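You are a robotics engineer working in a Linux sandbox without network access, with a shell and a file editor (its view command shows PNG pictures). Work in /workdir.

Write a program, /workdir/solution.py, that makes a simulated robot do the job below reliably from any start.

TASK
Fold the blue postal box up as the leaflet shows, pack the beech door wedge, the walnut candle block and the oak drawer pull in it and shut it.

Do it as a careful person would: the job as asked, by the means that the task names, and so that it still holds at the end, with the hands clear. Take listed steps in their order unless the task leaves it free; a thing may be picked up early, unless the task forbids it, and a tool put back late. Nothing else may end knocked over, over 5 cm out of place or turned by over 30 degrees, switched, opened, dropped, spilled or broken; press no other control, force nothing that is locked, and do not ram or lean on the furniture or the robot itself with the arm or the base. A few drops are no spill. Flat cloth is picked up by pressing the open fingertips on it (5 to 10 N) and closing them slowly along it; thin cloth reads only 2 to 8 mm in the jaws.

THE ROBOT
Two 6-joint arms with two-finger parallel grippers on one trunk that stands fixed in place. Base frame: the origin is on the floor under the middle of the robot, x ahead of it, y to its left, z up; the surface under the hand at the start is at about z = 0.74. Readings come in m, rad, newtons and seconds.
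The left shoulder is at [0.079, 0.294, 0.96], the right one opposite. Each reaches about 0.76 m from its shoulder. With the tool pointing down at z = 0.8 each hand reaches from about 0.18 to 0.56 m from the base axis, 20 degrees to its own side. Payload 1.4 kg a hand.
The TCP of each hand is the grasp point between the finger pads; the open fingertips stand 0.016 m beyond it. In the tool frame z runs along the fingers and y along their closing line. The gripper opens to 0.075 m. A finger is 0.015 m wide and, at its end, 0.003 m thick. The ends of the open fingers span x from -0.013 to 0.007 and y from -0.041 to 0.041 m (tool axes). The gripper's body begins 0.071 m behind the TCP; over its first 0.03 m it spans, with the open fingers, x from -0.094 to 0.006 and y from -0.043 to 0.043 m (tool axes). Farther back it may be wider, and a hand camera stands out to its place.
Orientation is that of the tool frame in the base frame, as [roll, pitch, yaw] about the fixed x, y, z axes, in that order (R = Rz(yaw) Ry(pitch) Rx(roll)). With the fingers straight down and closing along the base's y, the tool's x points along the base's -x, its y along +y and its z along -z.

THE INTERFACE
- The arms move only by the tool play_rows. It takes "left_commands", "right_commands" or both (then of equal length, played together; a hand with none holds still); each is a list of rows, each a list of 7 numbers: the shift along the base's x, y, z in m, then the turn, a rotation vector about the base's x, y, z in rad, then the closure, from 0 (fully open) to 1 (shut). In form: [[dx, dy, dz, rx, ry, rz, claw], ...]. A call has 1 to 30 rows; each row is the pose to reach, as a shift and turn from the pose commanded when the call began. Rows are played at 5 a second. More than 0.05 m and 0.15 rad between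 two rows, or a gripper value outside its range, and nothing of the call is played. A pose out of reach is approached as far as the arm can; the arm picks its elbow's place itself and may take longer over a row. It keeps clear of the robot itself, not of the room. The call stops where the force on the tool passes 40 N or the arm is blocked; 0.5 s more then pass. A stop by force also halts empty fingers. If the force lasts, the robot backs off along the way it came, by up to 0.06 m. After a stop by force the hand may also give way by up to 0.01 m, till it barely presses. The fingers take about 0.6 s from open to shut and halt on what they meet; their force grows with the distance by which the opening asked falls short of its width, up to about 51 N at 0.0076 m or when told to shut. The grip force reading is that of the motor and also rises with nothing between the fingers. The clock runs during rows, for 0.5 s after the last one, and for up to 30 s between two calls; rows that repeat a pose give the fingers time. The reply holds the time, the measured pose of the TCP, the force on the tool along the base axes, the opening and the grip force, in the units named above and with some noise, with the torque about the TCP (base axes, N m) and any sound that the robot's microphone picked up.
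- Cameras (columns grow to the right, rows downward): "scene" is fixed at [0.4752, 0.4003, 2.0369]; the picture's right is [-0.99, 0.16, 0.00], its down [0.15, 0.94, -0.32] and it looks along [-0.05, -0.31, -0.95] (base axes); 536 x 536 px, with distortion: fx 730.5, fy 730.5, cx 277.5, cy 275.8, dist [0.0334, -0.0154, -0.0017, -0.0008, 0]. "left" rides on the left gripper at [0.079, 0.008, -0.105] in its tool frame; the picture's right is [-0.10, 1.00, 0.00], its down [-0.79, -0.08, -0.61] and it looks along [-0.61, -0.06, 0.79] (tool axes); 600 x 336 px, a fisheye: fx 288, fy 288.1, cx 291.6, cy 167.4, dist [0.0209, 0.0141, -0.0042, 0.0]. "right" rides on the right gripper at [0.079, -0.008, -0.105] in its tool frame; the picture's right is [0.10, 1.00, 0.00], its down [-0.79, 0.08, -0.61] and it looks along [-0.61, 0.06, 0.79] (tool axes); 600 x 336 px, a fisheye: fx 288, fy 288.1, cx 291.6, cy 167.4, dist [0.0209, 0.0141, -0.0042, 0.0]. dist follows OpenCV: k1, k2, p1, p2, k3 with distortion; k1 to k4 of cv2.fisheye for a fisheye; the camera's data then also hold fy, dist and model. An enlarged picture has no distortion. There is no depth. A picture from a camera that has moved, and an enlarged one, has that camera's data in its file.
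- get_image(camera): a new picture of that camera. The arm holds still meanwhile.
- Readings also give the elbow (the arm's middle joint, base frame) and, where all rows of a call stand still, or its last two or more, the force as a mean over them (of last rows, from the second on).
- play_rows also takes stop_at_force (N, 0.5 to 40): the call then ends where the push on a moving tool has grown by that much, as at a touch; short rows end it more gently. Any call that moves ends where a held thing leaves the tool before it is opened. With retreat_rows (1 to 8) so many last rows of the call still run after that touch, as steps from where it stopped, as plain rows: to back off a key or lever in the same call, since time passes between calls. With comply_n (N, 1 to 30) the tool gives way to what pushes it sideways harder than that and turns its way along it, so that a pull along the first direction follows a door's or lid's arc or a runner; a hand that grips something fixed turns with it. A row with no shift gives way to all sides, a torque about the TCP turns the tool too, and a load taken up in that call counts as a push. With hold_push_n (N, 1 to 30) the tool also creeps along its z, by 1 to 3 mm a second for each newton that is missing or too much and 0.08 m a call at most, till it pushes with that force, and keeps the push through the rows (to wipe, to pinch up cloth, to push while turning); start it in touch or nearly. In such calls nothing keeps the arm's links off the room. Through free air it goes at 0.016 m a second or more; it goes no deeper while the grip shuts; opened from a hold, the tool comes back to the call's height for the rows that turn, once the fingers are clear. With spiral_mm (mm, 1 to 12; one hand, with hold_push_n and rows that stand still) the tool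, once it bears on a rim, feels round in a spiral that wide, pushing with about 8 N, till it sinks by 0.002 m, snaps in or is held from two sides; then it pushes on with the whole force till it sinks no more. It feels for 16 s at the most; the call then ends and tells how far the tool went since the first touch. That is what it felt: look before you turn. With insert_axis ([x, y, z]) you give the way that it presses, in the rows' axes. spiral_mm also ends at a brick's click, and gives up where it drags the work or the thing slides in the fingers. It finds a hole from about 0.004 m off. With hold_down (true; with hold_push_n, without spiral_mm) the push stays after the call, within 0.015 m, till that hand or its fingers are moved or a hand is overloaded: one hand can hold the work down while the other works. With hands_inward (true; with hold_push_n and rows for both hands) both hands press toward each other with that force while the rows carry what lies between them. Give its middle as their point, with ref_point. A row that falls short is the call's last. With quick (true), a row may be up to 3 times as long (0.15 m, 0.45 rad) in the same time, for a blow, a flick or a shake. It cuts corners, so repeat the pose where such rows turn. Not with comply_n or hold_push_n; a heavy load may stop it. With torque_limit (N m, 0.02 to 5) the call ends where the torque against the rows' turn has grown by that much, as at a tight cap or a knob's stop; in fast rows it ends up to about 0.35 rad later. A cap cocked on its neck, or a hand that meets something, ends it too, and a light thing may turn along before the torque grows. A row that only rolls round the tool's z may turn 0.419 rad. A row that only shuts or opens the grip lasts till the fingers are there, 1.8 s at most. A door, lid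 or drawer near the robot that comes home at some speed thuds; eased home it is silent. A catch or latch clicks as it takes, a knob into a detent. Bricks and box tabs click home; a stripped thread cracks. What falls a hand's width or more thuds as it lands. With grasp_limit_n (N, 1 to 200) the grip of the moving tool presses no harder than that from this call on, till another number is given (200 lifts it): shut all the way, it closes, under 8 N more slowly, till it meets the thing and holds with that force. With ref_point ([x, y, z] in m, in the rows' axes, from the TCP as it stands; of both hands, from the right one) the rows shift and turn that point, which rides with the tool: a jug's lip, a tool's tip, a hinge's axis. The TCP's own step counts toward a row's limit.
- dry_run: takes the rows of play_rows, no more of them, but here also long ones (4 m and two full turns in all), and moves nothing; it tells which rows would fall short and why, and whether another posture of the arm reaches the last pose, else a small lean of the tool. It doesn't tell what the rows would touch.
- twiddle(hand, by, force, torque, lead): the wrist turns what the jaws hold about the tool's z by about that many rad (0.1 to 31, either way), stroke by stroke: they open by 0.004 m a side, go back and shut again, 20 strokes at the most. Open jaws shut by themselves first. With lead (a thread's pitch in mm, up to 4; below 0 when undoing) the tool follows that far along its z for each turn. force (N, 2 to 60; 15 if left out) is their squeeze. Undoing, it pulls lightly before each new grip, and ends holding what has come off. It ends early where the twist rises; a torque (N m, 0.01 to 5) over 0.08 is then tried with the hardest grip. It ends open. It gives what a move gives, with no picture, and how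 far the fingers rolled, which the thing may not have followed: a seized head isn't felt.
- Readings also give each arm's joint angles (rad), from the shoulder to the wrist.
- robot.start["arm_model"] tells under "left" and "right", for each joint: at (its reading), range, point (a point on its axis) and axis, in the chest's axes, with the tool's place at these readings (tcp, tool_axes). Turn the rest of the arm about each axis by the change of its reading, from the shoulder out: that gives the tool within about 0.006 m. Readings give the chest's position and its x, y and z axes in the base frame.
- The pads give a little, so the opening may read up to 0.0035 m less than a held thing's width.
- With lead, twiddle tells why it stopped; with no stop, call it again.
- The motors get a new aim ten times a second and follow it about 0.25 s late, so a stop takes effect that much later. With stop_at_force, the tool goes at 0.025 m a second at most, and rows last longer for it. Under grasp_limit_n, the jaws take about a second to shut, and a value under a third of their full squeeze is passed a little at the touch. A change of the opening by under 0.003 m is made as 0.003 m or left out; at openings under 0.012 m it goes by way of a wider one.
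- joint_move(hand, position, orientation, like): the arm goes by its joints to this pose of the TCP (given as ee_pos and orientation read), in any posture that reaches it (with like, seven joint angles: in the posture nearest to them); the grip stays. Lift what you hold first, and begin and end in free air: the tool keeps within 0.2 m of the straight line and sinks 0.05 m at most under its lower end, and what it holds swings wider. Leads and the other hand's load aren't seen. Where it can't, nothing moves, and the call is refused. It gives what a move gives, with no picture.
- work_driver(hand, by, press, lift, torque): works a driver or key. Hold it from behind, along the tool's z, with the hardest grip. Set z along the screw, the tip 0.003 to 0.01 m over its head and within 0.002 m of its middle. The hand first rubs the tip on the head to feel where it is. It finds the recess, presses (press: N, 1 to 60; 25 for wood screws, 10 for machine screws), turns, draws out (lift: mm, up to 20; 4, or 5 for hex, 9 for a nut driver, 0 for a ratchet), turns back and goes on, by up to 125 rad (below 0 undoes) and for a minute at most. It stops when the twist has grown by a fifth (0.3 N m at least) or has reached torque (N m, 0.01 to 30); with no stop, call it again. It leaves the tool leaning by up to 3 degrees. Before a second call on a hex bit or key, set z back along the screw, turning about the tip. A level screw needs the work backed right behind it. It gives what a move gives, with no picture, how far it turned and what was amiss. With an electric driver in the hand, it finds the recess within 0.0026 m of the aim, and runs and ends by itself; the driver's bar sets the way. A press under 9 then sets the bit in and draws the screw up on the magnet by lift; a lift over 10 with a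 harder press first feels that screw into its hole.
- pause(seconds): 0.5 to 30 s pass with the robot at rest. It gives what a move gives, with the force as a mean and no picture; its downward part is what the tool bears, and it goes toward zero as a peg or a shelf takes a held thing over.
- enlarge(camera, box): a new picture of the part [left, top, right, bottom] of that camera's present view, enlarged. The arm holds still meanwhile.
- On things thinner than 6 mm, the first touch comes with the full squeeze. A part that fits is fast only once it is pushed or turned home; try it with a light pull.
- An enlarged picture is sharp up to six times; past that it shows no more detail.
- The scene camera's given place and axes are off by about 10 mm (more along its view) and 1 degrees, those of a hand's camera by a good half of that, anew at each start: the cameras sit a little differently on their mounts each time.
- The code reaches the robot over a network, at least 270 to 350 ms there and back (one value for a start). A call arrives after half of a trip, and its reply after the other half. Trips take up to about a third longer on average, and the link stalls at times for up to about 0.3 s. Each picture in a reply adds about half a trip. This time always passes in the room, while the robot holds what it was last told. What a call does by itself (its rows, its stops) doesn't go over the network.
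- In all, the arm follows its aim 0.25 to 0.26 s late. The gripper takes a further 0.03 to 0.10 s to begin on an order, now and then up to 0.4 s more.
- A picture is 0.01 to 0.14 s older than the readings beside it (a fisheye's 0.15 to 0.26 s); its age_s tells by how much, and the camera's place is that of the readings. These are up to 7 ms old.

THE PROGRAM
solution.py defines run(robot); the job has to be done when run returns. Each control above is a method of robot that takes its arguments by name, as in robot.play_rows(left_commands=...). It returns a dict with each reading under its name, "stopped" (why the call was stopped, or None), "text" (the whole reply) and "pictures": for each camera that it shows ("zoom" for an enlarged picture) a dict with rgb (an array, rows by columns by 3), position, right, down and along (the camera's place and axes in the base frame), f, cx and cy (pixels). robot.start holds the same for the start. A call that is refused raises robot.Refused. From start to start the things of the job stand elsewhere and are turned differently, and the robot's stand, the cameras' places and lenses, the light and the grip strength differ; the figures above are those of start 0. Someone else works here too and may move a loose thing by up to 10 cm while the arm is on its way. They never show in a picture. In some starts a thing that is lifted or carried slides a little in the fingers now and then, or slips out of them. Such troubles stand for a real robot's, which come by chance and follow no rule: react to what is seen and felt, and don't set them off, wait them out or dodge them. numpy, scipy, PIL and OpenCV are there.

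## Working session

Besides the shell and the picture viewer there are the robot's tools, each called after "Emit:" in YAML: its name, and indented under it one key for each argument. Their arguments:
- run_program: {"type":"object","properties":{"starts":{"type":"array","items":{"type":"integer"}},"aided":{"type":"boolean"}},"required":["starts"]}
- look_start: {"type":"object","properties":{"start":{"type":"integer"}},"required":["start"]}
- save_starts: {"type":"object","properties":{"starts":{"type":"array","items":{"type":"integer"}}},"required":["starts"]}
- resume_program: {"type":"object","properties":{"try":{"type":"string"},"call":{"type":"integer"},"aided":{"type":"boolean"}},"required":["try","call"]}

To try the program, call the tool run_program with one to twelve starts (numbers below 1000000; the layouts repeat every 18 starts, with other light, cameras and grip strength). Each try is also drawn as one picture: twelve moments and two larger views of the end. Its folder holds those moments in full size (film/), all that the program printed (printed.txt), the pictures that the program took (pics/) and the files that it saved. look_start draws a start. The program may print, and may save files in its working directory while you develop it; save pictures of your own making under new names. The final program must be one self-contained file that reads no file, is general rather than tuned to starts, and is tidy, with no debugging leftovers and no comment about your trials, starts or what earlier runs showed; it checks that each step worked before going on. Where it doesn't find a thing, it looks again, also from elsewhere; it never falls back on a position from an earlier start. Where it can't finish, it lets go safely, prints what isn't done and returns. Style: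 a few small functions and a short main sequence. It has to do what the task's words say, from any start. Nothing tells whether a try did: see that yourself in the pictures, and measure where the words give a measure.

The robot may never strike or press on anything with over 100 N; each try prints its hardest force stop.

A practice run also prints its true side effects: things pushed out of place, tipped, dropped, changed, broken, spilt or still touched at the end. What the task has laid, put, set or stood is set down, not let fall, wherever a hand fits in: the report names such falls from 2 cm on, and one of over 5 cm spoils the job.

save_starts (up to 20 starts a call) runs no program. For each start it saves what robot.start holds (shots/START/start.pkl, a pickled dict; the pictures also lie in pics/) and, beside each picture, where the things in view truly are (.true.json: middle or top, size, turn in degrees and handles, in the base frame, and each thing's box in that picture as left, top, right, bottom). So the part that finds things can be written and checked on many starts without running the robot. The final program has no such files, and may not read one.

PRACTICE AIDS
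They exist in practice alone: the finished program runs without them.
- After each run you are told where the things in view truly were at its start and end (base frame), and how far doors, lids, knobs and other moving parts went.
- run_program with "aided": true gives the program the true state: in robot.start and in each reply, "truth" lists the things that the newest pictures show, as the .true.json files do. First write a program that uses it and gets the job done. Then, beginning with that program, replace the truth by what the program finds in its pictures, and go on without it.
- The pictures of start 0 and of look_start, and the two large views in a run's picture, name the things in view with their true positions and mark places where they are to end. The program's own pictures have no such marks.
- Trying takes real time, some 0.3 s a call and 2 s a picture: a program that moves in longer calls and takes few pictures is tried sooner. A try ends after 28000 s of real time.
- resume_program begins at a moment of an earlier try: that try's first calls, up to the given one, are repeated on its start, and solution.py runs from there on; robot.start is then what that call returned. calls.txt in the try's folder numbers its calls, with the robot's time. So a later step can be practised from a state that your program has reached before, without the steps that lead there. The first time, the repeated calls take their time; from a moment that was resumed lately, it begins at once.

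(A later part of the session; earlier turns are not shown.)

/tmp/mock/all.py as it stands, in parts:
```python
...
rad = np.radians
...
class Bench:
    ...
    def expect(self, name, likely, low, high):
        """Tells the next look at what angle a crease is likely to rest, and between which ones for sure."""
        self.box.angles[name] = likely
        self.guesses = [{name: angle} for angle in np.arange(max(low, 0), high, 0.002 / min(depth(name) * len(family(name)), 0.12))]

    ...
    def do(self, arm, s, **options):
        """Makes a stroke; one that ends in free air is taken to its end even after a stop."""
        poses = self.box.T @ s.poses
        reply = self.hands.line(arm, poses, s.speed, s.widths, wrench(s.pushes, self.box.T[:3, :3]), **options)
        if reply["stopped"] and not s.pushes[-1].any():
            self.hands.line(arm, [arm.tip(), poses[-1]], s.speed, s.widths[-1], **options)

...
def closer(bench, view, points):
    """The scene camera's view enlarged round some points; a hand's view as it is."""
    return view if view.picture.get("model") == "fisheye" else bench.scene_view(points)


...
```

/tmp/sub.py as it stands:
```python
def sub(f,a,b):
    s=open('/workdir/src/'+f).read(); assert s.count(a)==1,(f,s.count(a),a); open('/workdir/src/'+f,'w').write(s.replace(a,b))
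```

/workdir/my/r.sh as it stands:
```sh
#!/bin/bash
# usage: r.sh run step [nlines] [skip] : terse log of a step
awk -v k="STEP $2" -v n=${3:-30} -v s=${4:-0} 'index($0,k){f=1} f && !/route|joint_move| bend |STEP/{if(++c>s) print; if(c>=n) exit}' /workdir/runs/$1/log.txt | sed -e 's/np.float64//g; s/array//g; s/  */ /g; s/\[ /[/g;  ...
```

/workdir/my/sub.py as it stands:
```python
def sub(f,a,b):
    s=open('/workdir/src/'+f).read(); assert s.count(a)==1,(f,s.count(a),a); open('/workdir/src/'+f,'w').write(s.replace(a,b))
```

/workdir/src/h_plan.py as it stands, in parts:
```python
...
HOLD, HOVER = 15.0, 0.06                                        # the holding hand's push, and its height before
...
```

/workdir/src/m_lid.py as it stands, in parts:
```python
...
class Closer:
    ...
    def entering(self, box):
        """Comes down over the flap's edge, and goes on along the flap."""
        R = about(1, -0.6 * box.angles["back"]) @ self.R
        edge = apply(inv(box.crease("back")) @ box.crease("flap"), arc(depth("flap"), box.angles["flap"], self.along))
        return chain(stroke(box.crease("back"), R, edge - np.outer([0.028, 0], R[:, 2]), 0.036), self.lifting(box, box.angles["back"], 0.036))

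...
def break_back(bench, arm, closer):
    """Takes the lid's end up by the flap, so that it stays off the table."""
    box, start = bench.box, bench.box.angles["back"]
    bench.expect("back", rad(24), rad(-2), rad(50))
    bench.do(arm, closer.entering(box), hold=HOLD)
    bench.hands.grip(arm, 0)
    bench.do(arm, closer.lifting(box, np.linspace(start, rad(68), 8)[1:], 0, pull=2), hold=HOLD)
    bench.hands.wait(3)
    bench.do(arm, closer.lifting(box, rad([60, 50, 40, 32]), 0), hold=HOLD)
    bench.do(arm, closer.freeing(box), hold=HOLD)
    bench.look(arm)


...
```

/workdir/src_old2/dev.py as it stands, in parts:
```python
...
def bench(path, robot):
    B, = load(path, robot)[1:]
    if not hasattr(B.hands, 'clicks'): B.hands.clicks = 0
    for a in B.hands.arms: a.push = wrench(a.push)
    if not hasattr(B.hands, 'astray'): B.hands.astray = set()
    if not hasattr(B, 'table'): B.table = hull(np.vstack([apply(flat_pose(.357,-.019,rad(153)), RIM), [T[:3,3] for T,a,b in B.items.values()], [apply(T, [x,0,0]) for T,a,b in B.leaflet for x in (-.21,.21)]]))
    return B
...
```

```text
truly, at the end (base frame, m): blue postal box middle [0.379, -0.154, 0.741], turned 160.0 degrees; beech door wedge middle [0.502, 0.155, 0.754], turned 41.0 degrees; blue postal box inside top [0.379, -0.155, 0.743], turned 160.0 degrees; walnut candle block middle [0.701, 0.004, 0.754], turned 159.0 degrees; oak drawer pull middle [0.554, 0.083, 0.754], turned -35.0 degrees; blue postal box wall top middle [0.407, -0.08, 0.793], turned to 81.0 degrees (shut 90.0, open 0.0); blue postal box inner wall middle [0.405, -0.084, 0.768], turned to 98.1 degrees (shut 90.0, open 0.0); blue postal box right side middle [0.298, -0.124, 0.767], turned to 90.0 degrees (shut 90.0, open 0.0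); blue postal box right front ear middle [0.353, -0.06, 0.767], turned to 89.6 degrees (shut 90.0, open 0.0); blue postal box front wall middle [0.408, -0.077, 0.767], turned to 89.5 degrees (shut 90.0, open 0.0); blue postal box right back ear middle [0.297, -0.207, 0.767], turned to 89.0 degrees (shut 90.0, open 0.0); blue postal box left front ear middle [0.461, -0.1, 0.768], turned to 89.6 degrees (shut 90.0, open 0.0); blue postal box left side middle [0.461, -0.184, 0.767], turned to 89.0 degrees (shut 90.0, open 0.0); blue postal box left back ear middle [0.406, -0.25, 0.767], turned to 84.2 degrees (shut 90.0, open 0.0); blue postal box back wall middle [0.342, -0.254, 0.742], turned to 0.0 degrees (shut 90.0, open 0.0); blue postal box lid flap middle [0.274, -0.435, 0.757], turned to 47.0 degrees (shut 90.0, open 0.0)
truly, parts that move: blue postal box back wall turns from 90 (shut) to 0 (open) degrees: -0 at the start, -1 to 2.3 on the way, 0 at the end; blue postal box right back ear turns from 90 (shut) to 0 (open) degrees: 0 at the start, -7.2 to 152.5 on the way, 89 at the end; blue postal box right side turns from 90 (shut) to 0 (open) degrees: 0 at the start, 0 to 138.1 on the way, 90 at the end; blue postal box left back ear turns from 90 (shut) to 0 (open) degrees: 0 at the start, -5.4 to 142.4 on the way, 84.2 at the end; blue postal box left side turns from 90 (shut) to 0 (open) degrees: 0 at the start, 0 to 137.2 on the way, 89 at the end; blue postal box lid turns from 90 (shut) to 0 (open) degrees: 0 at the start, -0.2 to 0.4 on the way, -0.1 at the end; blue postal box front wall turns from 90 (shut) to 0 (open) degrees: -0 at the start, -1.8 to 94.4 on the way, 89.5 at the end; blue postal box right lid wing turns from 90 (shut) to 0 (open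) degrees: 0 at the start, 0 to 162.2 on the way, 96.5 at the end

start 11: the program ran to its end; ended at 853 s after 380 calls; force stops 1, the hardest at 40 N; side effects: none; picture: runs/069_start11/film.png
truly, at the start (base frame, m): blue postal box middle [0.445, -0.078, 0.741], turned 125.0 degrees; beech door wedge middle [0.728, 0.017, 0.754], turned 66.0 degrees; blue postal box inside top [0.444, -0.079, 0.743], turned 125.0 degrees; walnut candle block middle [0.68, 0.112, 0.754], turned 52.0 degrees; oak drawer pull middle [0.784, 0.237, 0.754], turned 160.0 degrees; blue postal box back wall middle [0.357, -0.139, 0.741], turned to -0.0 degrees (shut 90.0, open 0.0); blue postal box right back ear middle [0.294, -0.046, 0.741], turned to 0.0 degrees (shut 90.0, open 0.0); blue postal box right lid wing middle [0.213, -0.115, 0.741], turned to 0.0 degrees (shut 90.0, open 0.0); blue postal box lid middle [0.273, -0.197, 0.741], turned to 0.0 degrees (shut 90.0, open 0.0); blue postal box right side middle [0.382, 0.015, 0.741], turned to 0.0 degrees (shut 90.0, open 0.0); blue postal box left back ear middle [0.421, -0.231, 0.741], turned to 0.0 degrees (shut 90.0, open 0.0); blue postal box left lid wing middle [0.328, -0.282, 0.741], turned to 0.0 degrees (shut 90.0, open 0.0); blue postal box lid flap middle [0.193, -0.252, 0.741], turned to 0.0 degrees (shut 90.0, open 0.0); blue postal box left side middle [0.509, -0.17, 0.741], turned to 0.0 degrees (shut 90.0, open 0.0); blue postal box front wall middle [0.534, -0.017, 0.741], turned to -0.0 degrees (shut 90.0, open 0.0); blue postal box right front ear middle [0.47, 0.075, 0.741], turned to -0.0 degrees (shut 90.0, open 0.0)
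truly, at the end (base frame, m): blue postal box middle [0.387, -0.138, 0.742], turned 165.0 degrees; beech door wedge middle [0.728, 0.017, 0.754], turned 66.0 degrees; blue postal box inside top [0.386, -0.14, 0.743], turned 165.0 degrees; walnut candle block middle [0.68, 0.112, 0.754], turned 52.0 degrees; oak drawer pull middle [0.784, 0.237, 0.754], turned 160.0 degrees; blue postal box wall top middle [0.407, -0.063, 0.793], turned to 76.0 degrees (shut 90.0, open 0.0); blue postal box back wall middle [0.359, -0.242, 0.742], turned to -0.0 degrees (shut 90.0, open 0.0); blue postal box right back ear middle [0.31, -0.199, 0.768], turned to 90.1 degrees (shut 90.0, open 0.0); blue postal box inner wall middle [0.406, -0.066, 0.769], turned to 102.9 degrees (shut 90.0, open 0.0); blue postal box front wall middle [0.408, -0.059, 0.767], turned to 89.6 degrees (shut 90.0, open 0.0); blue postal box left back ear middle [0.422, -0.232, 0.768], turned to 84.0 degrees (shut 90.0, open 0.0); blue postal box right front ear middle [0.351, -0.048, 0.768], turned to 89.6 degrees (shut 90.0, open 0.0); blue postal box lid middle [0.333, -0.341, 0.741], turned to 0.0 degrees (shut 90.0, open 0.0); blue postal box right side middle [0.302, -0.116, 0.767], turned to 88.7 degrees (shut 90.0, open 0.0); blue postal box left side middle [0.471, -0.161, 0.767], turned to 88.7 degrees (shut 90.0, open 0.0); blue postal box right lid wing middle [0.233, -0.318, 0.742], turned to 0.2 degrees (shut 90.0, open 0.0)
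truly, parts that move: blue postal box back wall turns from 90 (shut) to 0 (open) degrees: -0 at the start, -0.9 to 4.1 on the way, -0 at the end; blue postal box right back ear turns from 90 (shut) to 0 (open) degrees: 0 at the start, -5.3 to 157.4 on the way, 90.1 at the end; blue postal box right lid wing turns from 90 (shut) to 0 (open) degrees: 0 at the start, 0 to 0.2 on the way, 0.2 at the end; blue postal box lid turns from 90 (shut) to 0 (open) degrees: 0 at the start, -0.2 to 1.4 on the way, 0 at the end; blue postal box right side turns from 90 (shut) to 0 (open) degrees: 0 at the start, 0 to 137.2 on the way, 88.7 at the end; blue postal box left back ear turns from 90 (shut) to 0 (open) degrees: 0 at the start, -9.5 to 142.4 on the way, 84 at the end; blue postal box left lid wing turns from 90 (shut) to 0 (open) degrees: 0 at the start, 0 to 0.4 on the way, 0.3 at the end; blue postal box lid flap turns from 90 (shut) to 0 (open) degrees: 0 at the start, 0 to 0.4 on the way, 0.3 at the end

start 12: the program ran to its end; ended at 875 s after 394 calls; force stops 0; side effects: none; picture: runs/069_start12/film.png
truly, at the start (base frame, m): blue postal box middle [0.518, -0.247, 0.741], turned 163.0 degrees; beech door wedge middle [0.759, -0.153, 0.754], turned 9.0 degrees; blue postal box inside top [0.518, -0.249, 0.743], turned 163.0 degrees; walnut candle block middle [0.694, -0.04, 0.754], turned -117.0 degrees; oak drawer pull middle [0.542, 0.056, 0.754], turned -92.0 degrees; blue postal box right side middle [0.411, -0.214, 0.741], turned to 0.0 degrees (shut 90.0, open 0.0); blue postal box right back ear middle [0.379, -0.316, 0.741], turned to 0.0 degrees (shut 90.0, open 0.0); blue postal box right front ear middle [0.443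, -0.111, 0.741], turned to -0.0 degrees (shut 90.0, open 0.0); blue postal box right lid wing middle [0.358, -0.42, 0.741], turned to 0.0 degrees (shut 90.0, open 0.0); blue postal box back wall middle [0.486, -0.35, 0.741], turned to -0.0 degrees (shut 90.0, open 0.0); blue postal box front wall middle [0.55, -0.145, 0.741], turned to -0.0 degrees (shut 90.0, open 0.0); blue postal box wall top middle [0.559, -0.117, 0.741], turned to -0.0 degrees (shut 90.0, open 0.0); blue postal box lid middle [0.456, -0.447, 0.741], turned to 0.0 degrees (shut 90.0, open 0.0); blue postal box inner wall middle [0.567, -0.09, 0.741], turned to -0.0 degrees (shut 90.0, open 0.0); blue postal box left side middle [0.625, -0.281, 0.741], turned to 0.0 degrees (shut 90.0, open 0.0); blue postal box left back ear middle [0.593, -0.383, 0.741], turned to 0.0 degrees (shut 90.0, open 0.0)
truly, at the end (base frame, m): blue postal box middle [0.424, -0.15, 0.742], turned 176.0 degrees; beech door wedge middle [0.759, -0.153, 0.754], turned 9.0 degrees; blue postal box inside top [0.424, -0.152, 0.743], turned 176.0 degrees; walnut candle block middle [0.694, -0.04, 0.754], turned -117.0 degrees; oak drawer pull middle [0.542, 0.056, 0.754], turned -92.0 degrees; blue postal box inner wall middle [0.43, -0.063, 0.795], turned to 65.6 degrees (shut 90.0, open 0.0); blue postal box wall top middle [0.432, -0.038, 0.785], turned to 46.9 degrees (shut 90.0, open 0.0); blue postal box back wall middle [0.417, -0.257, 0.742], turned to -0.0 degrees (shut 90.0, open 0.0); blue postal box right back ear middle [0.358, -0.223, 0.77], turned to 91.8 degrees (shut 90.0, open 0.0); blue postal box front wall middle [0.431, -0.053, 0.762], turned to 51.9 degrees (shut 90.0, open 0.0); blue postal box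 left back ear middle [0.48, -0.232, 0.771], turned to 90.8 degrees (shut 90.0, open 0.0); blue postal box right front ear middle [0.37, -0.066, 0.77], turned to 84.9 degrees (shut 90.0, open 0.0); blue postal box left front ear middle [0.491, -0.075, 0.771], turned to 87.6 degrees (shut 90.0, open 0.0); blue postal box lid middle [0.41, -0.359, 0.741], turned to 0.0 degrees (shut 90.0, open 0.0); blue postal box right side middle [0.335, -0.144, 0.767], turned to 83.2 degrees (shut 90.0, open 0.0); blue postal box left side middle [0.514, -0.157, 0.767], turned to 82.4 degrees (shut 90.0, open 0.0)
truly, parts that move: blue postal box right side turns from 90 (shut) to 0 (open) degrees: 0 at the start, 0 to 136.2 on the way, 83.2 at the end; blue postal box right back ear turns from 90 (shut) to 0 (open) degrees: 0 at the start, -3.4 to 156.7 on the way, 91.8 at the end; blue postal box right front ear turns from 90 (shut) to 0 (open) degrees: -0 at the start, -3.5 to 143.1 on the way, 84.9 at the end; blue postal box right lid wing turns from 90 (shut) to 0 (open) degrees: 0 at the start, 0 to 0.1 on the way, 0.1 at the end; blue postal box back wall turns from 90 (shut) to 0 (open) degrees: -0 at the start, -0.8 to 4 on the way, -0 at the end; blue postal box front wall turns from 90 (shut) to 0 (open) degrees: -0 at the start, -1.1 to 92.8 on the way, 51.9 at the end; blue postal box wall top turns from 90 (shut) to 0 (open) degrees: -0 at the start, -0.2 to 89.9 on the way, 46.9 at the end; blue postal box lid turns from 90 (shut) to 0 (open) degrees: 0 at the start, -0.2 to 0.8 on the way, 0 at the end

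start 13: the program ran to its end; ended at 1159 s after 515 calls; force stops 0; side effects: none; picture: runs/069_start13/film.png
truly, at the start (base frame, m): blue postal box middle [0.347, -0.127, 0.741], turned 121.0 degrees; beech door wedge middle [0.519, 0.201, 0.754], turned 113.0 degrees; blue postal box inside top [0.345, -0.128, 0.743], turned 121.0 degrees; walnut candle block middle [0.481, 0.086, 0.754], turned -85.0 degrees; oak drawer pull middle [0.661, 0.005, 0.754], turned -148.0 degrees; blue postal box back wall middle [0.254, -0.182, 0.741], turned to -0.0 degrees (shut 90.0, open 0.0); blue postal box right side middle [0.29, -0.03, 0.741], turned to 0.0 degrees (shut 90.0, open 0.0); blue postal box right back ear middle [0.198, -0.085, 0.741], turned to 0.0 degrees (shut 90.0, open 0.0); blue postal box left side middle [0.404, -0.224, 0.741], turned to 0.0 degrees (shut 90.0, open 0.0); blue postal box front wall middle [0.439, -0.072, 0.741], turned to -0.0 degrees (shut 90.0, open 0.0); blue postal box left back ear middle [0.312, -0.278, 0.741], turned to 0.0 degrees (shut 90.0, open 0.0); blue postal box right front ear middle [0.382, 0.024, 0.741], turned to -0.0 degrees (shut 90.0, open 0.0); blue postal box wall top middle [0.464, -0.058, 0.741], turned to -0.0 degrees (shut 90.0, open 0.0); blue postal box lid middle [0.167, -0.233, 0.741], turned to 0.0 degrees (shut 90.0, open 0.0); blue postal box left front ear middle [0.496, -0.169, 0.741], turned to -0.0 degrees (shut 90.0, open 0.0); blue postal box right lid wing middle [0.112, -0.147, 0.741], turned to 0.0 degrees (shut 90.0, open 0.0)
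truly, at the end (base frame, m): blue postal box middle [0.361, -0.033, 0.741], turned 166.0 degrees; beech door wedge middle [0.519, 0.201, 0.754], turned 113.0 degrees; blue postal box inside top [0.361, -0.035, 0.743], turned 166.0 degrees; walnut candle block middle [0.481, 0.086, 0.754], turned -85.0 degrees; oak drawer pull middle [0.661, 0.005, 0.754], turned -148.0 degrees; blue postal box wall top middle [0.381, 0.043, 0.793], turned to 81.9 degrees (shut 90.0, open 0.0); blue postal box inner wall middle [0.38, 0.04, 0.768], turned to 97.2 degrees (shut 90.0, open 0.0); blue postal box right side middle [0.277, -0.011, 0.767], turned to 89.8 degrees (shut 90.0, open 0.0); blue postal box front wall middle [0.382, 0.046, 0.767], turned to 89.5 degrees (shut 90.0, open 0.0); blue postal box right front ear middle [0.325, 0.057, 0.767], turned to 89.6 degrees (shut 90.0, open 0.0); blue postal box right back ear middle [0.286, -0.094, 0.767], turned to 91.4 degrees (shut 90.0, open 0.0); blue postal box left front ear middle [0.437, 0.029, 0.768], turned to 89.6 degrees (shut 90.0, open 0.0); blue postal box left side middle [0.446, -0.054, 0.767], turned to 88.8 degrees (shut 90.0, open 0.0); blue postal box left back ear middle [0.398, -0.126, 0.768], turned to 84.2 degrees (shut 90.0, open 0.0); blue postal box back wall middle [0.335, -0.137, 0.742], turned to 0.0 degrees (shut 90.0, open 0.0); blue postal box lid flap middle [0.287, -0.323, 0.757], turned to 48.4 degrees (shut 90.0, open 0.0)
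truly, parts that move: blue postal box back wall turns from 90 (shut) to 0 (open) degrees: -0 at the start, -5.7 to 0.6 on the way, 0 at the end; blue postal box right side turns from 90 (shut) to 0 (open) degrees: 0 at the start, 0 to 139.6 on the way, 89.8 at the end; blue postal box right back ear turns from 90 (shut) to 0 (open) degrees: 0 at the start, -10.4 to 156.9 on the way, 91.4 at the end; blue postal box left side turns from 90 (shut) to 0 (open) degrees: 0 at the start, 0 to 139 on the way, 88.8 at the end; blue postal box front wall turns from 90 (shut) to 0 (open) degrees: -0 at the start, -0.9 to 92 on the way, 89.5 at the end; blue postal box left back ear turns from 90 (shut) to 0 (open) degrees: 0 at the start, -9 to 142.8 on the way, 84.2 at the end; blue postal box right front ear turns from 90 (shut) to 0 (open) degrees: -0 at the start, -10.4 to 157.6 on the way, 89.6 at the end; blue postal box wall top turns from 90 (shut) to 0 (open) degrees: -0 at the start, -0.3 to 97.5 on the way, 81.9 at the end

start 14: the program ran to its end; ended at 911 s after 393 calls; force stops 4, the hardest at 40 N; side effects: none; picture: runs/069_start14/film.png
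truly, at the start (base frame, m): blue postal box middle [0.352, -0.131, 0.741], turned 130.0 degrees; beech door wedge middle [0.511, 0.159, 0.754], turned -44.0 degrees; blue postal box inside top [0.35, -0.132, 0.743], turned 130.0 degrees; walnut candle block middle [0.419, 0.092, 0.754], turned -6.0 degrees; oak drawer pull middle [0.583, -0.023, 0.754], turned 82.0 degrees; blue postal box left side middle [0.424, -0.217, 0.741], turned to 0.0 degrees (shut 90.0, open 0.0); blue postal box back wall middle [0.269, -0.2, 0.741], turned to -0.0 degrees (shut 90.0, open 0.0); blue postal box left back ear middle [0.342, -0.286, 0.741], turned to 0.0 degrees (shut 90.0, open 0.0); blue postal box front wall middle [0.434, -0.063, 0.741], turned to -0.0 degrees (shut 90.0, open 0.0); blue postal box right side middle [0.28, -0.045, 0.741], turned to 0.0 degrees (shut 90.0, open 0.0); blue postal box left front ear middle [0.506, -0.149, 0.741], turned to -0.0 degrees (shut 90.0, open 0.0); blue postal box wall top middle [0.456, -0.044, 0.741], turned to -0.0 degrees (shut 90.0, open 0.0); blue postal box right back ear middle [0.198, -0.114, 0.741], turned to 0.0 degrees (shut 90.0, open 0.0); blue postal box lid middle [0.191, -0.265, 0.741], turned to 0.0 degrees (shut 90.0, open 0.0); blue postal box inner wall middle [0.478, -0.026, 0.741], turned to -0.0 degrees (shut 90.0, open 0.0); blue postal box right front ear middle [0.363, 0.024, 0.741], turned to -0.0 degrees (shut 90.0, open 0.0)
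truly, at the end (base frame, m): blue postal box middle [0.359, -0.054, 0.742], turned 156.0 degrees; beech door wedge middle [0.511, 0.159, 0.754], turned -44.0 degrees; blue postal box inside top [0.358, -0.055, 0.743], turned 156.0 degrees; walnut candle block middle [0.414, 0.114, 0.754], turned 1.0 degrees; oak drawer pull middle [0.583, -0.023, 0.754], turned 82.0 degrees; blue postal box inner wall middle [0.394, 0.026, 0.794], turned to 63.9 degrees (shut 90.0, open 0.0); blue postal box wall top middle [0.405, 0.049, 0.785], turned to 50.9 degrees (shut 90.0, open 0.0); blue postal box front wall middle [0.398, 0.035, 0.761], turned to 51.1 degrees (shut 90.0, open 0.0); blue postal box left back ear middle [0.383, -0.149, 0.77], turned to 91.9 degrees (shut 90.0, open 0.0); blue postal box left front ear middle [0.445, -0.008, 0.77], turned to 91.6 degrees (shut 90.0, open 0.0); blue postal box right front ear middle [0.335, 0.041, 0.77], turned to 91.8 degrees (shut 90.0, open 0.0); blue postal box back wall middle [0.315, -0.152, 0.742], turned to -0.0 degrees (shut 90.0, open 0.0); blue postal box lid middle [0.274, -0.245, 0.741], turned to 0.0 degrees (shut 90.0, open 0.0); blue postal box right back ear middle [0.27, -0.103, 0.77], turned to 85.1 degrees (shut 90.0, open 0.0); blue postal box left lid wing middle [0.366, -0.289, 0.742], turned to 0.2 degrees (shut 90.0, open 0.0); blue postal box left side middle [0.441, -0.09, 0.767], turned to 83.4 degrees (shut 90.0, open 0.0)
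truly, parts that move: blue postal box left side turns from 90 (shut) to 0 (open) degrees: 0 at the start, 0 to 139 on the way, 83.4 at the end; blue postal box back wall turns from 90 (shut) to 0 (open) degrees: -0 at the start, -0.9 to 1.7 on the way, -0 at the end; blue postal box left back ear turns from 90 (shut) to 0 (open) degrees: 0 at the start, -9 to 157.3 on the way, 91.9 at the end; blue postal box front wall turns from 90 (shut) to 0 (open) degrees: -0 at the start, -0.8 to 92 on the way, 51.1 at the end; blue postal box right side turns from 90 (shut) to 0 (open) degrees: 0 at the start, 0 to 137.7 on the way, 83.3 at the end; blue postal box left front ear turns from 90 (shut) to 0 (open) degrees: -0 at the start, -9.1 to 155.4 on the way, 91.6 at the end; blue postal box wall top turns from 90 (shut) to 0 (open) degrees: -0 at the start, -0.4 to 97.9 on the way, 50.9 at the end; blue postal box right back ear turns from 90 (shut) to 0 (open) degrees: 0 at the start, -6.3 to 144.7 on the way, 85.1 at the end

start 15: the program ran to its end; ended at 1137 s after 500 calls; force stops 0; side effects: none; picture: runs/069_start15/film.png
truly, at the start (base frame, m): blue postal box middle [0.393, -0.14, 0.741], turned 162.0 degrees; beech door wedge middle [0.681, -0.042, 0.754], turned -94.0 degrees; blue postal box inside top [0.392, -0.141, 0.743], turned 162.0 degrees; walnut candle block middle [0.602, 0.124, 0.754], turned -161.0 degrees; oak drawer pull middle [0.5, 0.129, 0.754], turned 30.0 degrees; blue postal box right side middle [0.286, -0.105, 0.741], turned to 0.0 degrees (shut 90.0, open 0.0); blue postal box right back ear middle [0.253, -0.206, 0.741], turned to 0.0 degrees (shut 90.0, open 0.0); blue postal box back wall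 middle [0.359, -0.242, 0.741], turned to -0.0 degrees (shut 90.0, open 0.0); blue postal box right front ear middle [0.32, -0.003, 0.741], turned to -0.0 degrees (shut 90.0, open 0.0); blue postal box front wall middle [0.426, -0.038, 0.741], turned to -0.0 degrees (shut 90.0, open 0.0); blue postal box right lid wing middle [0.23, -0.31, 0.741], turned to 0.0 degrees (shut 90.0, open 0.0); blue postal box wall top middle [0.435, -0.01, 0.741], turned to -0.0 degrees (shut 90.0, open 0.0); blue postal box lid middle [0.328, -0.339, 0.741], turned to 0.0 degrees (shut 90.0, open 0.0); blue postal box left side middle [0.499, -0.175, 0.741], turned to 0.0 degrees (shut 90.0, open 0.0); blue postal box left back ear middle [0.466, -0.276, 0.741], turned to 0.0 degrees (shut 90.0, open 0.0); blue postal box inner wall middle [0.444, 0.017, 0.741], turned to -0.0 degrees (shut 90.0, open 0.0)
truly, at the end (base frame, m): blue postal box middle [0.456, -0.027, 0.741], turned 174.0 degrees; beech door wedge middle [0.681, -0.042, 0.754], turned -94.0 degrees; blue postal box inside top [0.456, -0.029, 0.743], turned 174.0 degrees; walnut candle block middle [0.602, 0.124, 0.754], turned -161.0 degrees; oak drawer pull middle [0.5, 0.129, 0.754], turned 30.0 degrees; blue postal box wall top middle [0.465, 0.051, 0.793], turned to 81.1 degrees (shut 90.0, open 0.0); blue postal box right side middle [0.37, -0.017, 0.767], turned to 89.9 degrees (shut 90.0, open 0.0); blue postal box inner wall middle [0.465, 0.047, 0.768], turned to 98.0 degrees (shut 90.0, open 0.0); blue postal box right front ear middle [0.408, 0.057, 0.767], turned to 89.6 degrees (shut 90.0, open 0.0); blue postal box front wall middle [0.466, 0.054, 0.767], turned to 89.5 degrees (shut 90.0, open 0.0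); blue postal box right back ear middle [0.39, -0.098, 0.767], turned to 89.7 degrees (shut 90.0, open 0.0); blue postal box left front ear middle [0.523, 0.044, 0.768], turned to 89.6 degrees (shut 90.0, open 0.0); blue postal box left side middle [0.543, -0.037, 0.767], turned to 88.7 degrees (shut 90.0, open 0.0); blue postal box left back ear middle [0.506, -0.111, 0.768], turned to 91.1 degrees (shut 90.0, open 0.0); blue postal box back wall middle [0.444, -0.134, 0.742], turned to 0.0 degrees (shut 90.0, open 0.0); blue postal box lid flap middle [0.423, -0.326, 0.756], turned to 44.9 degrees (shut 90.0, open 0.0)
truly, parts that move: blue postal box right side turns from 90 (shut) to 0 (open) degrees: 0 at the start, 0 to 138.1 on the way, 89.9 at the end; blue postal box right back ear turns from 90 (shut) to 0 (open) degrees: 0 at the start, -7.1 to 153.8 on the way, 89.7 at the end; blue postal box back wall turns from 90 (shut) to 0 (open) degrees: -0 at the start, -0.5 to 3.6 on the way, 0 at the end; blue postal box right front ear turns from 90 (shut) to 0 (open) degrees: -0 at the start, -7.2 to 157.5 on the way, 89.6 at the end; blue postal box front wall turns from 90 (shut) to 0 (open) degrees: -0 at the start, -0.2 to 93 on the way, 89.5 at the end; blue postal box right lid wing turns from 90 (shut) to 0 (open) degrees: 0 at the start, 0 to 158.9 on the way, 94.4 at the end; blue postal box wall top turns from 90 (shut) to 0 (open) degrees: -0 at the start, -0.8 to 97.3 on the way, 81.1 at the end; blue postal box lid turns from 90 (shut) to 0 (open) degrees: 0 at the start, -0.3 to 0.2 on the way, -0.1 at the end

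start 17: the program ran to its end; ended at 899 s after 414 calls; force stops 1, the hardest at 40 N; side effects: none; picture: runs/069_start17/film.png
truly, at the start (base frame, m): blue postal box middle [0.345, -0.17, 0.741], turned 138.0 degrees; beech door wedge middle [0.683, -0.159, 0.754], turned 18.0 degrees; blue postal box inside top [0.344, -0.171, 0.743], turned 138.0 degrees; walnut candle block middle [0.635, -0.013, 0.754], turned 158.0 degrees; oak drawer pull middle [0.592, 0.133, 0.754], turned -166.0 degrees; blue postal box right front ear middle [0.334, -0.015, 0.741], turned to -0.0 degrees (shut 90.0, open 0.0); blue postal box back wall middle [0.273, -0.25, 0.741], turned to -0.0 degrees (shut 90.0, open 0.0); blue postal box right side middle [0.262, -0.095, 0.741], turned to 0.0 degrees (shut 90.0, open 0.0); blue postal box right back ear middle [0.19, -0.174, 0.741], turned to 0.0 degrees (shut 90.0, open 0.0); blue postal box inner wall middle [0.455, -0.048, 0.741], turned to -0.0 degrees (shut 90.0, open 0.0); blue postal box wall top middle [0.436, -0.069, 0.741], turned to -0.0 degrees (shut 90.0, open 0.0); blue postal box front wall middle [0.417, -0.09, 0.741], turned to -0.0 degrees (shut 90.0, open 0.0); blue postal box left side middle [0.428, -0.245, 0.741], turned to 0.0 degrees (shut 90.0, open 0.0); blue postal box left back ear middle [0.356, -0.324, 0.741], turned to 0.0 degrees (shut 90.0, open 0.0); blue postal box lid middle [0.205, -0.325, 0.741], turned to 0.0 degrees (shut 90.0, open 0.0); blue postal box right lid wing middle [0.127, -0.26, 0.741], turned to 0.0 degrees (shut 90.0, open 0.0)
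truly, at the end (base frame, m): blue postal box middle [0.406, -0.13, 0.742], turned 160.0 degrees; beech door wedge middle [0.683, -0.159, 0.754], turned 18.0 degrees; blue postal box inside top [0.406, -0.132, 0.743], turned 160.0 degrees; walnut candle block middle [0.635, -0.013, 0.754], turned 158.0 degrees; oak drawer pull middle [0.592, 0.133, 0.754], turned -166.0 degrees; blue postal box inner wall middle [0.448, -0.018, 0.783], turned to 44.0 degrees (shut 90.0, open 0.0); blue postal box lid middle [0.333, -0.327, 0.741], turned to 0.2 degrees (shut 90.0, open 0.0); blue postal box right front ear middle [0.37, -0.035, 0.775], turned to 92.6 degrees (shut 90.0, open 0.0); blue postal box left front ear middle [0.5, -0.081, 0.777], turned to 88.9 degrees (shut 90.0, open 0.0); blue postal box front wall middle [0.443, -0.031, 0.748], turned to 15.0 degrees (shut 90.0, open 0.0); blue postal box wall top middle [0.452, -0.007, 0.758], turned to 60.2 degrees (shut 90.0, open 0.0); blue postal box back wall middle [0.369, -0.231, 0.742], turned to -0.3 degrees (shut 90.0, open 0.0); blue postal box left lid wing middle [0.428, -0.365, 0.742], turned to 0.8 degrees (shut 90.0, open 0.0); blue postal box left back ear middle [0.446, -0.228, 0.777], turned to 91.4 degrees (shut 90.0, open 0.0); blue postal box right back ear middle [0.315, -0.181, 0.775], turned to 89.2 degrees (shut 90.0, open 0.0); blue postal box right side middle [0.317, -0.097, 0.766], turned to 71.1 degrees (shut 90.0, open 0.0)
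truly, parts that move: blue postal box right front ear turns from 90 (shut) to 0 (open) degrees: -0 at the start, -3.3 to 157.3 on the way, 92.6 at the end; blue postal box back wall turns from 90 (shut) to 0 (open) degrees: -0 at the start, -1.7 to 3 on the way, -0.3 at the end; blue postal box right side turns from 90 (shut) to 0 (open) degrees: 0 at the start, 0 to 136.1 on the way, 71.1 at the end; blue postal box right back ear turns from 90 (shut) to 0 (open) degrees: 0 at the start, -3.2 to 156.3 on the way, 89.2 at the end; blue postal box inner wall turns from 90 (shut) to 0 (open) degrees: -0 at the start, -1.6 to 83 on the way, 44 at the end; blue postal box wall top turns from 90 (shut) to 0 (open) degrees: -0 at the start, -0.1 to 110.8 on the way, 60.2 at the end; blue postal box front wall turns from 90 (shut) to 0 (open) degrees: -0 at the start, -1.9 to 93.1 on the way, 15 at the end; blue postal box left side turns from 90 (shut) to 0 (open) degrees: 0 at the start, 0 to 136.5 on the way, 71 at the end
```

```bash
cd /workdir; for s in 1 2 4 8 9 10 11 12 13 14 15 17; do echo "== $s: $(grep -E 'CHECKPOINT|PRINT|FAILED' runs/069_start$s/log.txt | sed -E 's/.*CHECKPOINT ([0-9]+) call ([0-9]+).*/\1:\2/; s/.*PRINT (.{28}).*/!\1/; s/.*FAILED.*/FAILED/' | tr '\n' ' ')"; done; my/r.sh 069_start2 6 24 0 150
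```

```text
== 1: 0:56 1:114 2:187 3:227 4:258 5:342 !the back wall doesn't stay u !the back wall doesn't stay u !the back wall doesn't stay u !the back wall doesn't stay u !the back wall doesn't stay u FAILED 
== 2: 0:56 1:131 2:210 3:230 4:262 5:388 !the back wall doesn't stay u !the back wall doesn't stay u !the back wall doesn't stay u !the back wall doesn't stay u !the back wall doesn't stay u FAILED 
== 4: 0:55 1:141 2:230 3:262 [289 697s] PRINT the box isn't to be seen !the inner wall's tabs don't  !the inner wall's tabs don't  !the inner wall's tabs don't  !the inner wall's tabs don't  FAILED 
== 8: 0:55 1:137 2:230 3:250 !the inner wall's tabs don't  4:329 5:430 !the back wall doesn't stay u !the back wall doesn't stay u !the back wall doesn't stay u !the back wall doesn't stay u !the back wall doesn't stay u FAILED 
== 9: 0:55 1:157 2:211 3:240 4:276 [315 680s] PRINT a panel doesn't come up 5:409 !the back wall doesn't stay u !the back wall doesn't stay u !the back wall doesn't stay u !the back wall doesn't stay u !the back wall doesn't stay u FAILED 
== 10: 0:56 1:120 2:182 3:208 !the inner wall's tabs don't  4:287 5:378 !the back wall doesn't stay u !the back wall doesn't stay u !the back wall doesn't stay u !the back wall doesn't stay u !the back wall doesn't stay u FAILED 
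== 11: 0:54 1:123 2:203 3:232 !the inner wall's tabs don't  !the inner wall's tabs don't  !the inner wall's tabs don't  !the inner wall's tabs don't  !the inner wall's tabs don't  FAILED 
== 12: 0:55 1:131 2:196 3:230 !the inner wall's tabs don't  !the inner wall's tabs don't  !the inner wall's tabs don't  !the inner wall's tabs don't  !the inner wall's tabs don't  FAILED 
== 13: 0:55 1:118 2:221 3:264 4:296 5:410 !the back wall doesn't stay u !the back wall doesn't stay u !the back wall doesn't stay u !the back wall doesn't stay u !the back wall doesn't stay u FAILED 
== 14: 0:54 1:152 2:257 3:278 !the inner wall's tabs don't  !the inner wall's tabs don't  !the inner wall's tabs don't  !the inner wall's tabs don't  !the inner wall's tabs don't  FAILED 
== 15: 0:54 1:132 2:194 !the front wall doesn't come  3:268 4:298 5:409 !the back wall doesn't stay u !the back wall doesn't stay u !the back wall doesn't stay u !the back wall doesn't stay u !the back wall doesn't stay u FAILED 
== 17: 0:54 1:150 2:244 3:271 !the inner wall's tabs don't  !the inner wall's tabs don't  !the inner wall's tabs don't  !the inner wall's tabs don't  !the inner wall's tabs don't  FAILED 
[388] plan ['back'] -0.006 right p[0. 326. 59.] cam 0 lean 31 to 90
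[388] SLIDE from [0.43 0.01 161.573] to [0.44 0. 173.574]
[390] item err beech [0. -2. -0.] [(0.754, 0)]
[390] refit beech [0. 0. 0.] [0.76]
[391] item err walnut [1. -0. 1.] [(0.754, 0)]
[391] refit walnut [1.5 0. 1.492] [0.85]
[392] item err oak [1. 1. -180.] [(0.754, 0)]
[392] refit oak [0. 0. 0.] [0.85]
[392] plan ['floor'] 0.020 left p[87. 0. 84.] cam -90 lean 0 to -180
[395] look 0.59 0.1s moved 8 err -4.5 4.5 0.2 | 
[402] look 0.50 0.1s moved 7 err 0.2 0.1 0.1 | box=(434, 1, 173)
[402] slid [3.523 -1.347 -0.618]
[402] plan ['back'] 0.015 right p[-23. 326. 59.] cam -8 lean 34 to 62
[405] look 0.65 0.1s moved 3 err -0.2 2.9 0.0 | 
[407] at [-27 273 101] off [-1 0 0] F [0 2 4] w36 
[409] at [-27 152 212] off [-2 -3 5] F [8 6 -4] w0 
[411] at [-24 259 127] off [1 1 0] F [1 -1 3] w0 
[412] at [-15 267 169] off [-1 0 0] F [1 -1 -5] w36 
[414] look 0.55 0.3s moved 1 err 1.0 1.5 0.1 | 
[417] look 0.65 0.1s moved 1 err 1.7 1.6 0.1 | 
[417] PRINT the back wall doesn't stay up
[421] look 0.70 0.1s moved 2 err 0.0 2.1 0.1 | 
[421] plan ['back'] 0.008 right p[-23. 327. 58.] cam -8 lean 34 to 63
[424] look 0.64 0.1s moved 1 err 0.2 3.0 0.1 | 
```

```bash
cd /workdir; PYTHONPATH=my python3 - <<'E'
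from sub import sub
sub('m_lid.py', '''    bench.expect("back", rad(24), rad(-2), rad(50))
    bench.do(arm, closer.entering(box), hold=HOLD)
''', '''    bench.do(arm, closer.entering(box), hold=HOLD)
    bench.expect("back", rad(24), rad(-2), rad(50))
''')
E
cat my/f.sh; for s in 11 12 14; do echo == $s; my/f.sh 069_start$s 4 1 36 110; done
```

```text
#!/bin/bash
# usage: f.sh run step from count : terse 'at' lines
awk -v k="STEP $2" 'index($0,k){f=1;next} /STEP|CHECKPOINT/{f=0} f' /workdir/runs/$1/log.txt | grep -E "\] +at |PRINT|TEXT" | sed -E 's/flex \[[^]]*\] \[[^]]*\] //; s/  */ /g; s/\[ /[/g; s/^\[[0-9]+ [0-9]+s\] (at )?//; s/^\[-?[0-9]+ /[/; s/ box=.*//; s/off \[-?[0-9]+ /o[/; s/F \[-?[0-9]+ /F[/; s/side/s/g; s/inner/i/; s/front/f/g; s/ w50//; s/ (back|lid|backE.)=[-0-9]+\??//g; s/PRINT.*/PRINT/' | tail -n +$3 | head -$4 | cut -c1-${5:-90}
== 11
[-100 82] o[1 2] F[-8 -1] w45 f=84 rim=24 i=5
[-81 71] o[13 -4] F[-9 3] f=92 rim=43 i=11 s+=81 fE+=105 fE-=108
[-83 65] o[8 -3] F[1 8] f=91 rim=57 s+=82 fE+=100 fE-=98
[-83 61] o[9 0] F[1 10] rim=64 i=13 s+=84 fE+=102
[-86 52] o[7 -5] F[0 8] f=84 rim=90 i=12 s+=90 fE+=95 s-=89 fE-=90
[-86 50] o[5 1] F[0 12] rim=93 s+=91 s-=90 fE-=89
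[-87 50] o[8 5] F[8 6] fE+=94
[-87 49] o[10 7] F[6 6] 
[-87 48] o[13 9] F[7 8] rim=94 fE+=93
[-87 48] o[15 12] F[7 8] 
[-87 48] o[18 16] F[7 10] fE+=92
[-88 48] o[6 18] F[-4 10] rim=93 i=14
[-86 48] o[2 20] F[-5 11] f=85 i=15
[-85 45] o[-3 21] F[-5 12] f=86 rim=90 i=29
[-71 18] o[-1 -1] F[-3 5] w35 f=88 rim=97 i=51 s+=90 fE+=90 fE-=90
[-68 14] o[1 1] F[0 7] w28 f=89 i=58
[-77 18] o[1 -3] F[5 -8] w8 f=90 rim=67.1 i=112.9 s+=89 s-=89
[-78 12] o[0 2] F[2 9] w9 rim=72.9 i=107.2
[-87 94] o[-6 1] F[-1 -3] w70 rim=76.2 i=102.8
PRINT
[-96 83] o[12 2] F[-6 -1] w45 rim=76.8 i=102.2
[-70 57] o[22 -17] F[-6 0] w51 rim=76.9 i=102.1
[-87 32] o[-4 -27] F[-6 0] w51 
[-71 4] o[-1 -9] F[-3 2] w29 rim=77.7 i=101.3
[-76 13] o[2 -8] F[6 -9] w8 rim=75.7 i=104.7
[-77 4] o[1 -6] F[2 8] w9 rim=78.3 i=102.0
[-86 95] o[-4 2] F[-1 -4] w70 i=100.7
PRINT
[-96 83] o[12 2] F[-7 0] w45 
[-70 57] o[21 -17] F[-6 0] 
[-87 35] o[-2 -25] F[-3 2] 
[-85 31] o[-14 -10] F[-6 1] w27 rim=78.4 i=100.6
[-80 5] o[-11 -8] F[0 5] w30 
[-77 13] o[1 -8] F[6 -10] w8 rim=76.1 i=104.3
[-78 4] o[0 -6] F[3 8] w9 rim=79.0 i=101.4
[-87 94] o[-5 1] F[-1 -3] w70 rim=79.3 i=99.7
== 12
[-99 84] o[2 2] F[-10 1] w45 f=84 rim=24 i=5 fE+=88
[-85 73] o[9 -3] F[-12 4] f=93 rim=37 i=9 s+=80 fE+=106 fE-=110
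[-83 67] o[6 0] F[-7 7] w51 rim=50 i=10
[-82 61] o[9 0] F[3 9] w51 f=92 rim=60 i=13 s+=82 fE+=105 fE-=105
[-84 61] o[11 5] F[8 6] w51 f=90 rim=64 i=12 fE+=102 s-=83 fE-=102
[-85 60] o[13 7] F[8 7] w51 s+=83
[-85 59] o[16 9] F[7 6] w51 rim=65
[-85 58] o[18 12] F[7 8] w51 
[-85 58] o[21 14] F[6 7] w51 rim=67 fE+=103 fE-=103
[-85 56] o[24 16] F[8 8] w51 rim=68 s+=84 s-=84
[-85 55] o[26 19] F[7 9] w51 f=89 rim=70
[-86 54] o[29 21] F[7 9] w51 rim=72 s+=85 s-=85
[-84 49] o[22 21] F[-4 10] w51 f=91 rim=84 s+=90 fE+=104 s-=90 fE-=105
[-83 50] o[17 28] F[-6 14] w51 rim=85
[-84 49] o[13 32] F[-6 14] w51 rim=86
[-83 49] o[9 36] F[-6 16] rim=88 s+=91 s-=91
[-84 48] o[5 35] F[-8 17] rim=89 s-=92
[-82 49] o[2 36] F[-9 17] rim=90 s+=92 fE-=104
[-83 49] o[-1 37] F[-10 18] 
[-82 49] o[-4 37] F[-10 18] fE+=103 fE-=103
[-82 49] o[-6 44] F[-9 21] i=13
[-73 49] o[-7 45] F[-8 20] w33 i=14 fE+=102 fE-=102
[-77 48] o[-5 43] F[2 15] i=15
[-70 47] o[-5 46] F[-9 19] w32 i=17 fE+=101 fE-=101
[-80 97] o[1 3] F[0 -2] w70 f=52 rim=53 i=5 fE+=85 fE-=92
PRINT
[-68 51] o[-6 1] F[2 0] w55 f=66 rim=66 i=15
[-100 11] o[-32 -24] F[-2 7] w49 f=14 rim=56 i=88
[-102 8] o[-33 -6] F[-13 4] w49 f=24 rim=70 i=90 fE+=99 fE-=99
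[-93 31] o[-15 8] F[-3 1] w49 f=39 rim=49 i=89 s+=75 fE+=116 s-=76 fE-=118
[-101 7] o[-23 -4] F[-1 9] f=21 rim=74 i=86 fE+=96 fE-=96
[-86 97] o[-5 2] F[-1 -4] w70 f=32 rim=53 i=52 fE+=85 fE-=92
PRINT
[-77 81] o[14 5] F[-9 0] w45 
[-84 49] o[1 -17] F[-4 2] w51 f=28 rim=59 i=57
[-112 18] o[-25 -33] F[0 3] w51 f=27 rim=53 i=52 fE+=84
== 14
[-98 81] o[0 2] F[-11 -1] w45 f=82 rim=38 i=5
[-83 70] o[9 -4] F[-8 2] f=92 rim=43 i=11 fE+=99 fE-=105
[-82 62] o[8 -5] F[1 9] w51 rim=60 i=12 fE+=104 s-=82 fE-=104
[-81 56] o[14 -3] F[9 8] w51 f=91 rim=69 i=13 fE+=105 s-=85 fE-=105
[-81 50] o[18 -4] F[9 9] w51 f=90 rim=83 fE+=103 s-=89 fE-=104
[-84 45] o[20 -3] F[10 10] w51 f=88 rim=93 fE+=98 s-=92 fE-=99
[-85 47] o[11 6] F[-4 5] w51 fE-=98
[-85 47] o[6 9] F[-5 7] w51 rim=94 fE+=97 fE-=97
[-84 47] o[3 13] F[-4 8] w51 
[-84 47] o[-2 18] F[-3 11] w51 
[-84 46] o[-6 20] F[-4 10] w51 f=87 i=14 fE+=96 fE-=96
[-77 45] o[-9 30] F[-2 15] w34 i=18 fE+=95 fE-=95
[-70 12] o[-5 5] F[-2 10] w34 f=90 rim=98 i=51 s+=90 fE+=90 s-=90 fE-=90
TEXT ['stopped in row 3 (right hand): the held thing left the tool; the commanded pose is now the measured one
[-71 13] o[-1 0] F[0 1] w29 i=56 s-=91
[-77 20] o[1 -1] F[1 -8] w9 rim=67.5 i=112.4 s+=89 s-=89
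[-77 13] o[1 3] F[1 11] w9 rim=70.3 i=109.9 s+=88
[-81 91] o[0 -2] F[0 -4] w70 rim=69.8 i=108.0 s-=88?
[-78 68] o[-2 -1] F[1 -4] w2 rim=69.9 i=107.4
[-77 66] o[-1 -3] F[0 -4] w2 i=107.1
[-81 74] o[-5 5] F[0 -3] w2 i=106.6
[-76 73] o[0 4] F[0 -2] w2 rim=70.0 i=106.2
PRINT
[-79 70] o[-3 3] F[1 -4] w2 rim=70.3 i=104.8
[-75 69] o[1 2] F[-1 -3] w2 f=89 rim=70.6 i=104.0
[-76 68] o[0 1] F[0 -4] w2 rim=71.1 i=102.9
PRINT
[-76 70] o[-1 2] F[0 -4] w3 f=51 rim=54 i=62 s+=86 fE+=89 s-=85
[-71 68] o[4 1] F[-1 -4] w3 rim=52 i=63 s+=84 fE+=91 fE-=92
[-74 70] o[2 2] F[1 -3] w3 fE+=92 s-=84
PRINT
[-77 69] o[-1 2] F[1 -3] w4 f=50 rim=55 i=62 s+=85 fE+=93 s-=85 fE-=93
[-71 70] o[4 2] F[0 -4] w4 f=51 rim=53 i=63 s+=84 fE+=92 fE-=92
[-74 70] o[1 2] F[1 -4] w4 rim=51 i=64 s+=83 s-=83
PRINT
[-75 70] o[1 2] F[1 -3] w3 f=50 rim=55 i=62 s+=85 fE+=93 s-=85 fE-=93
```

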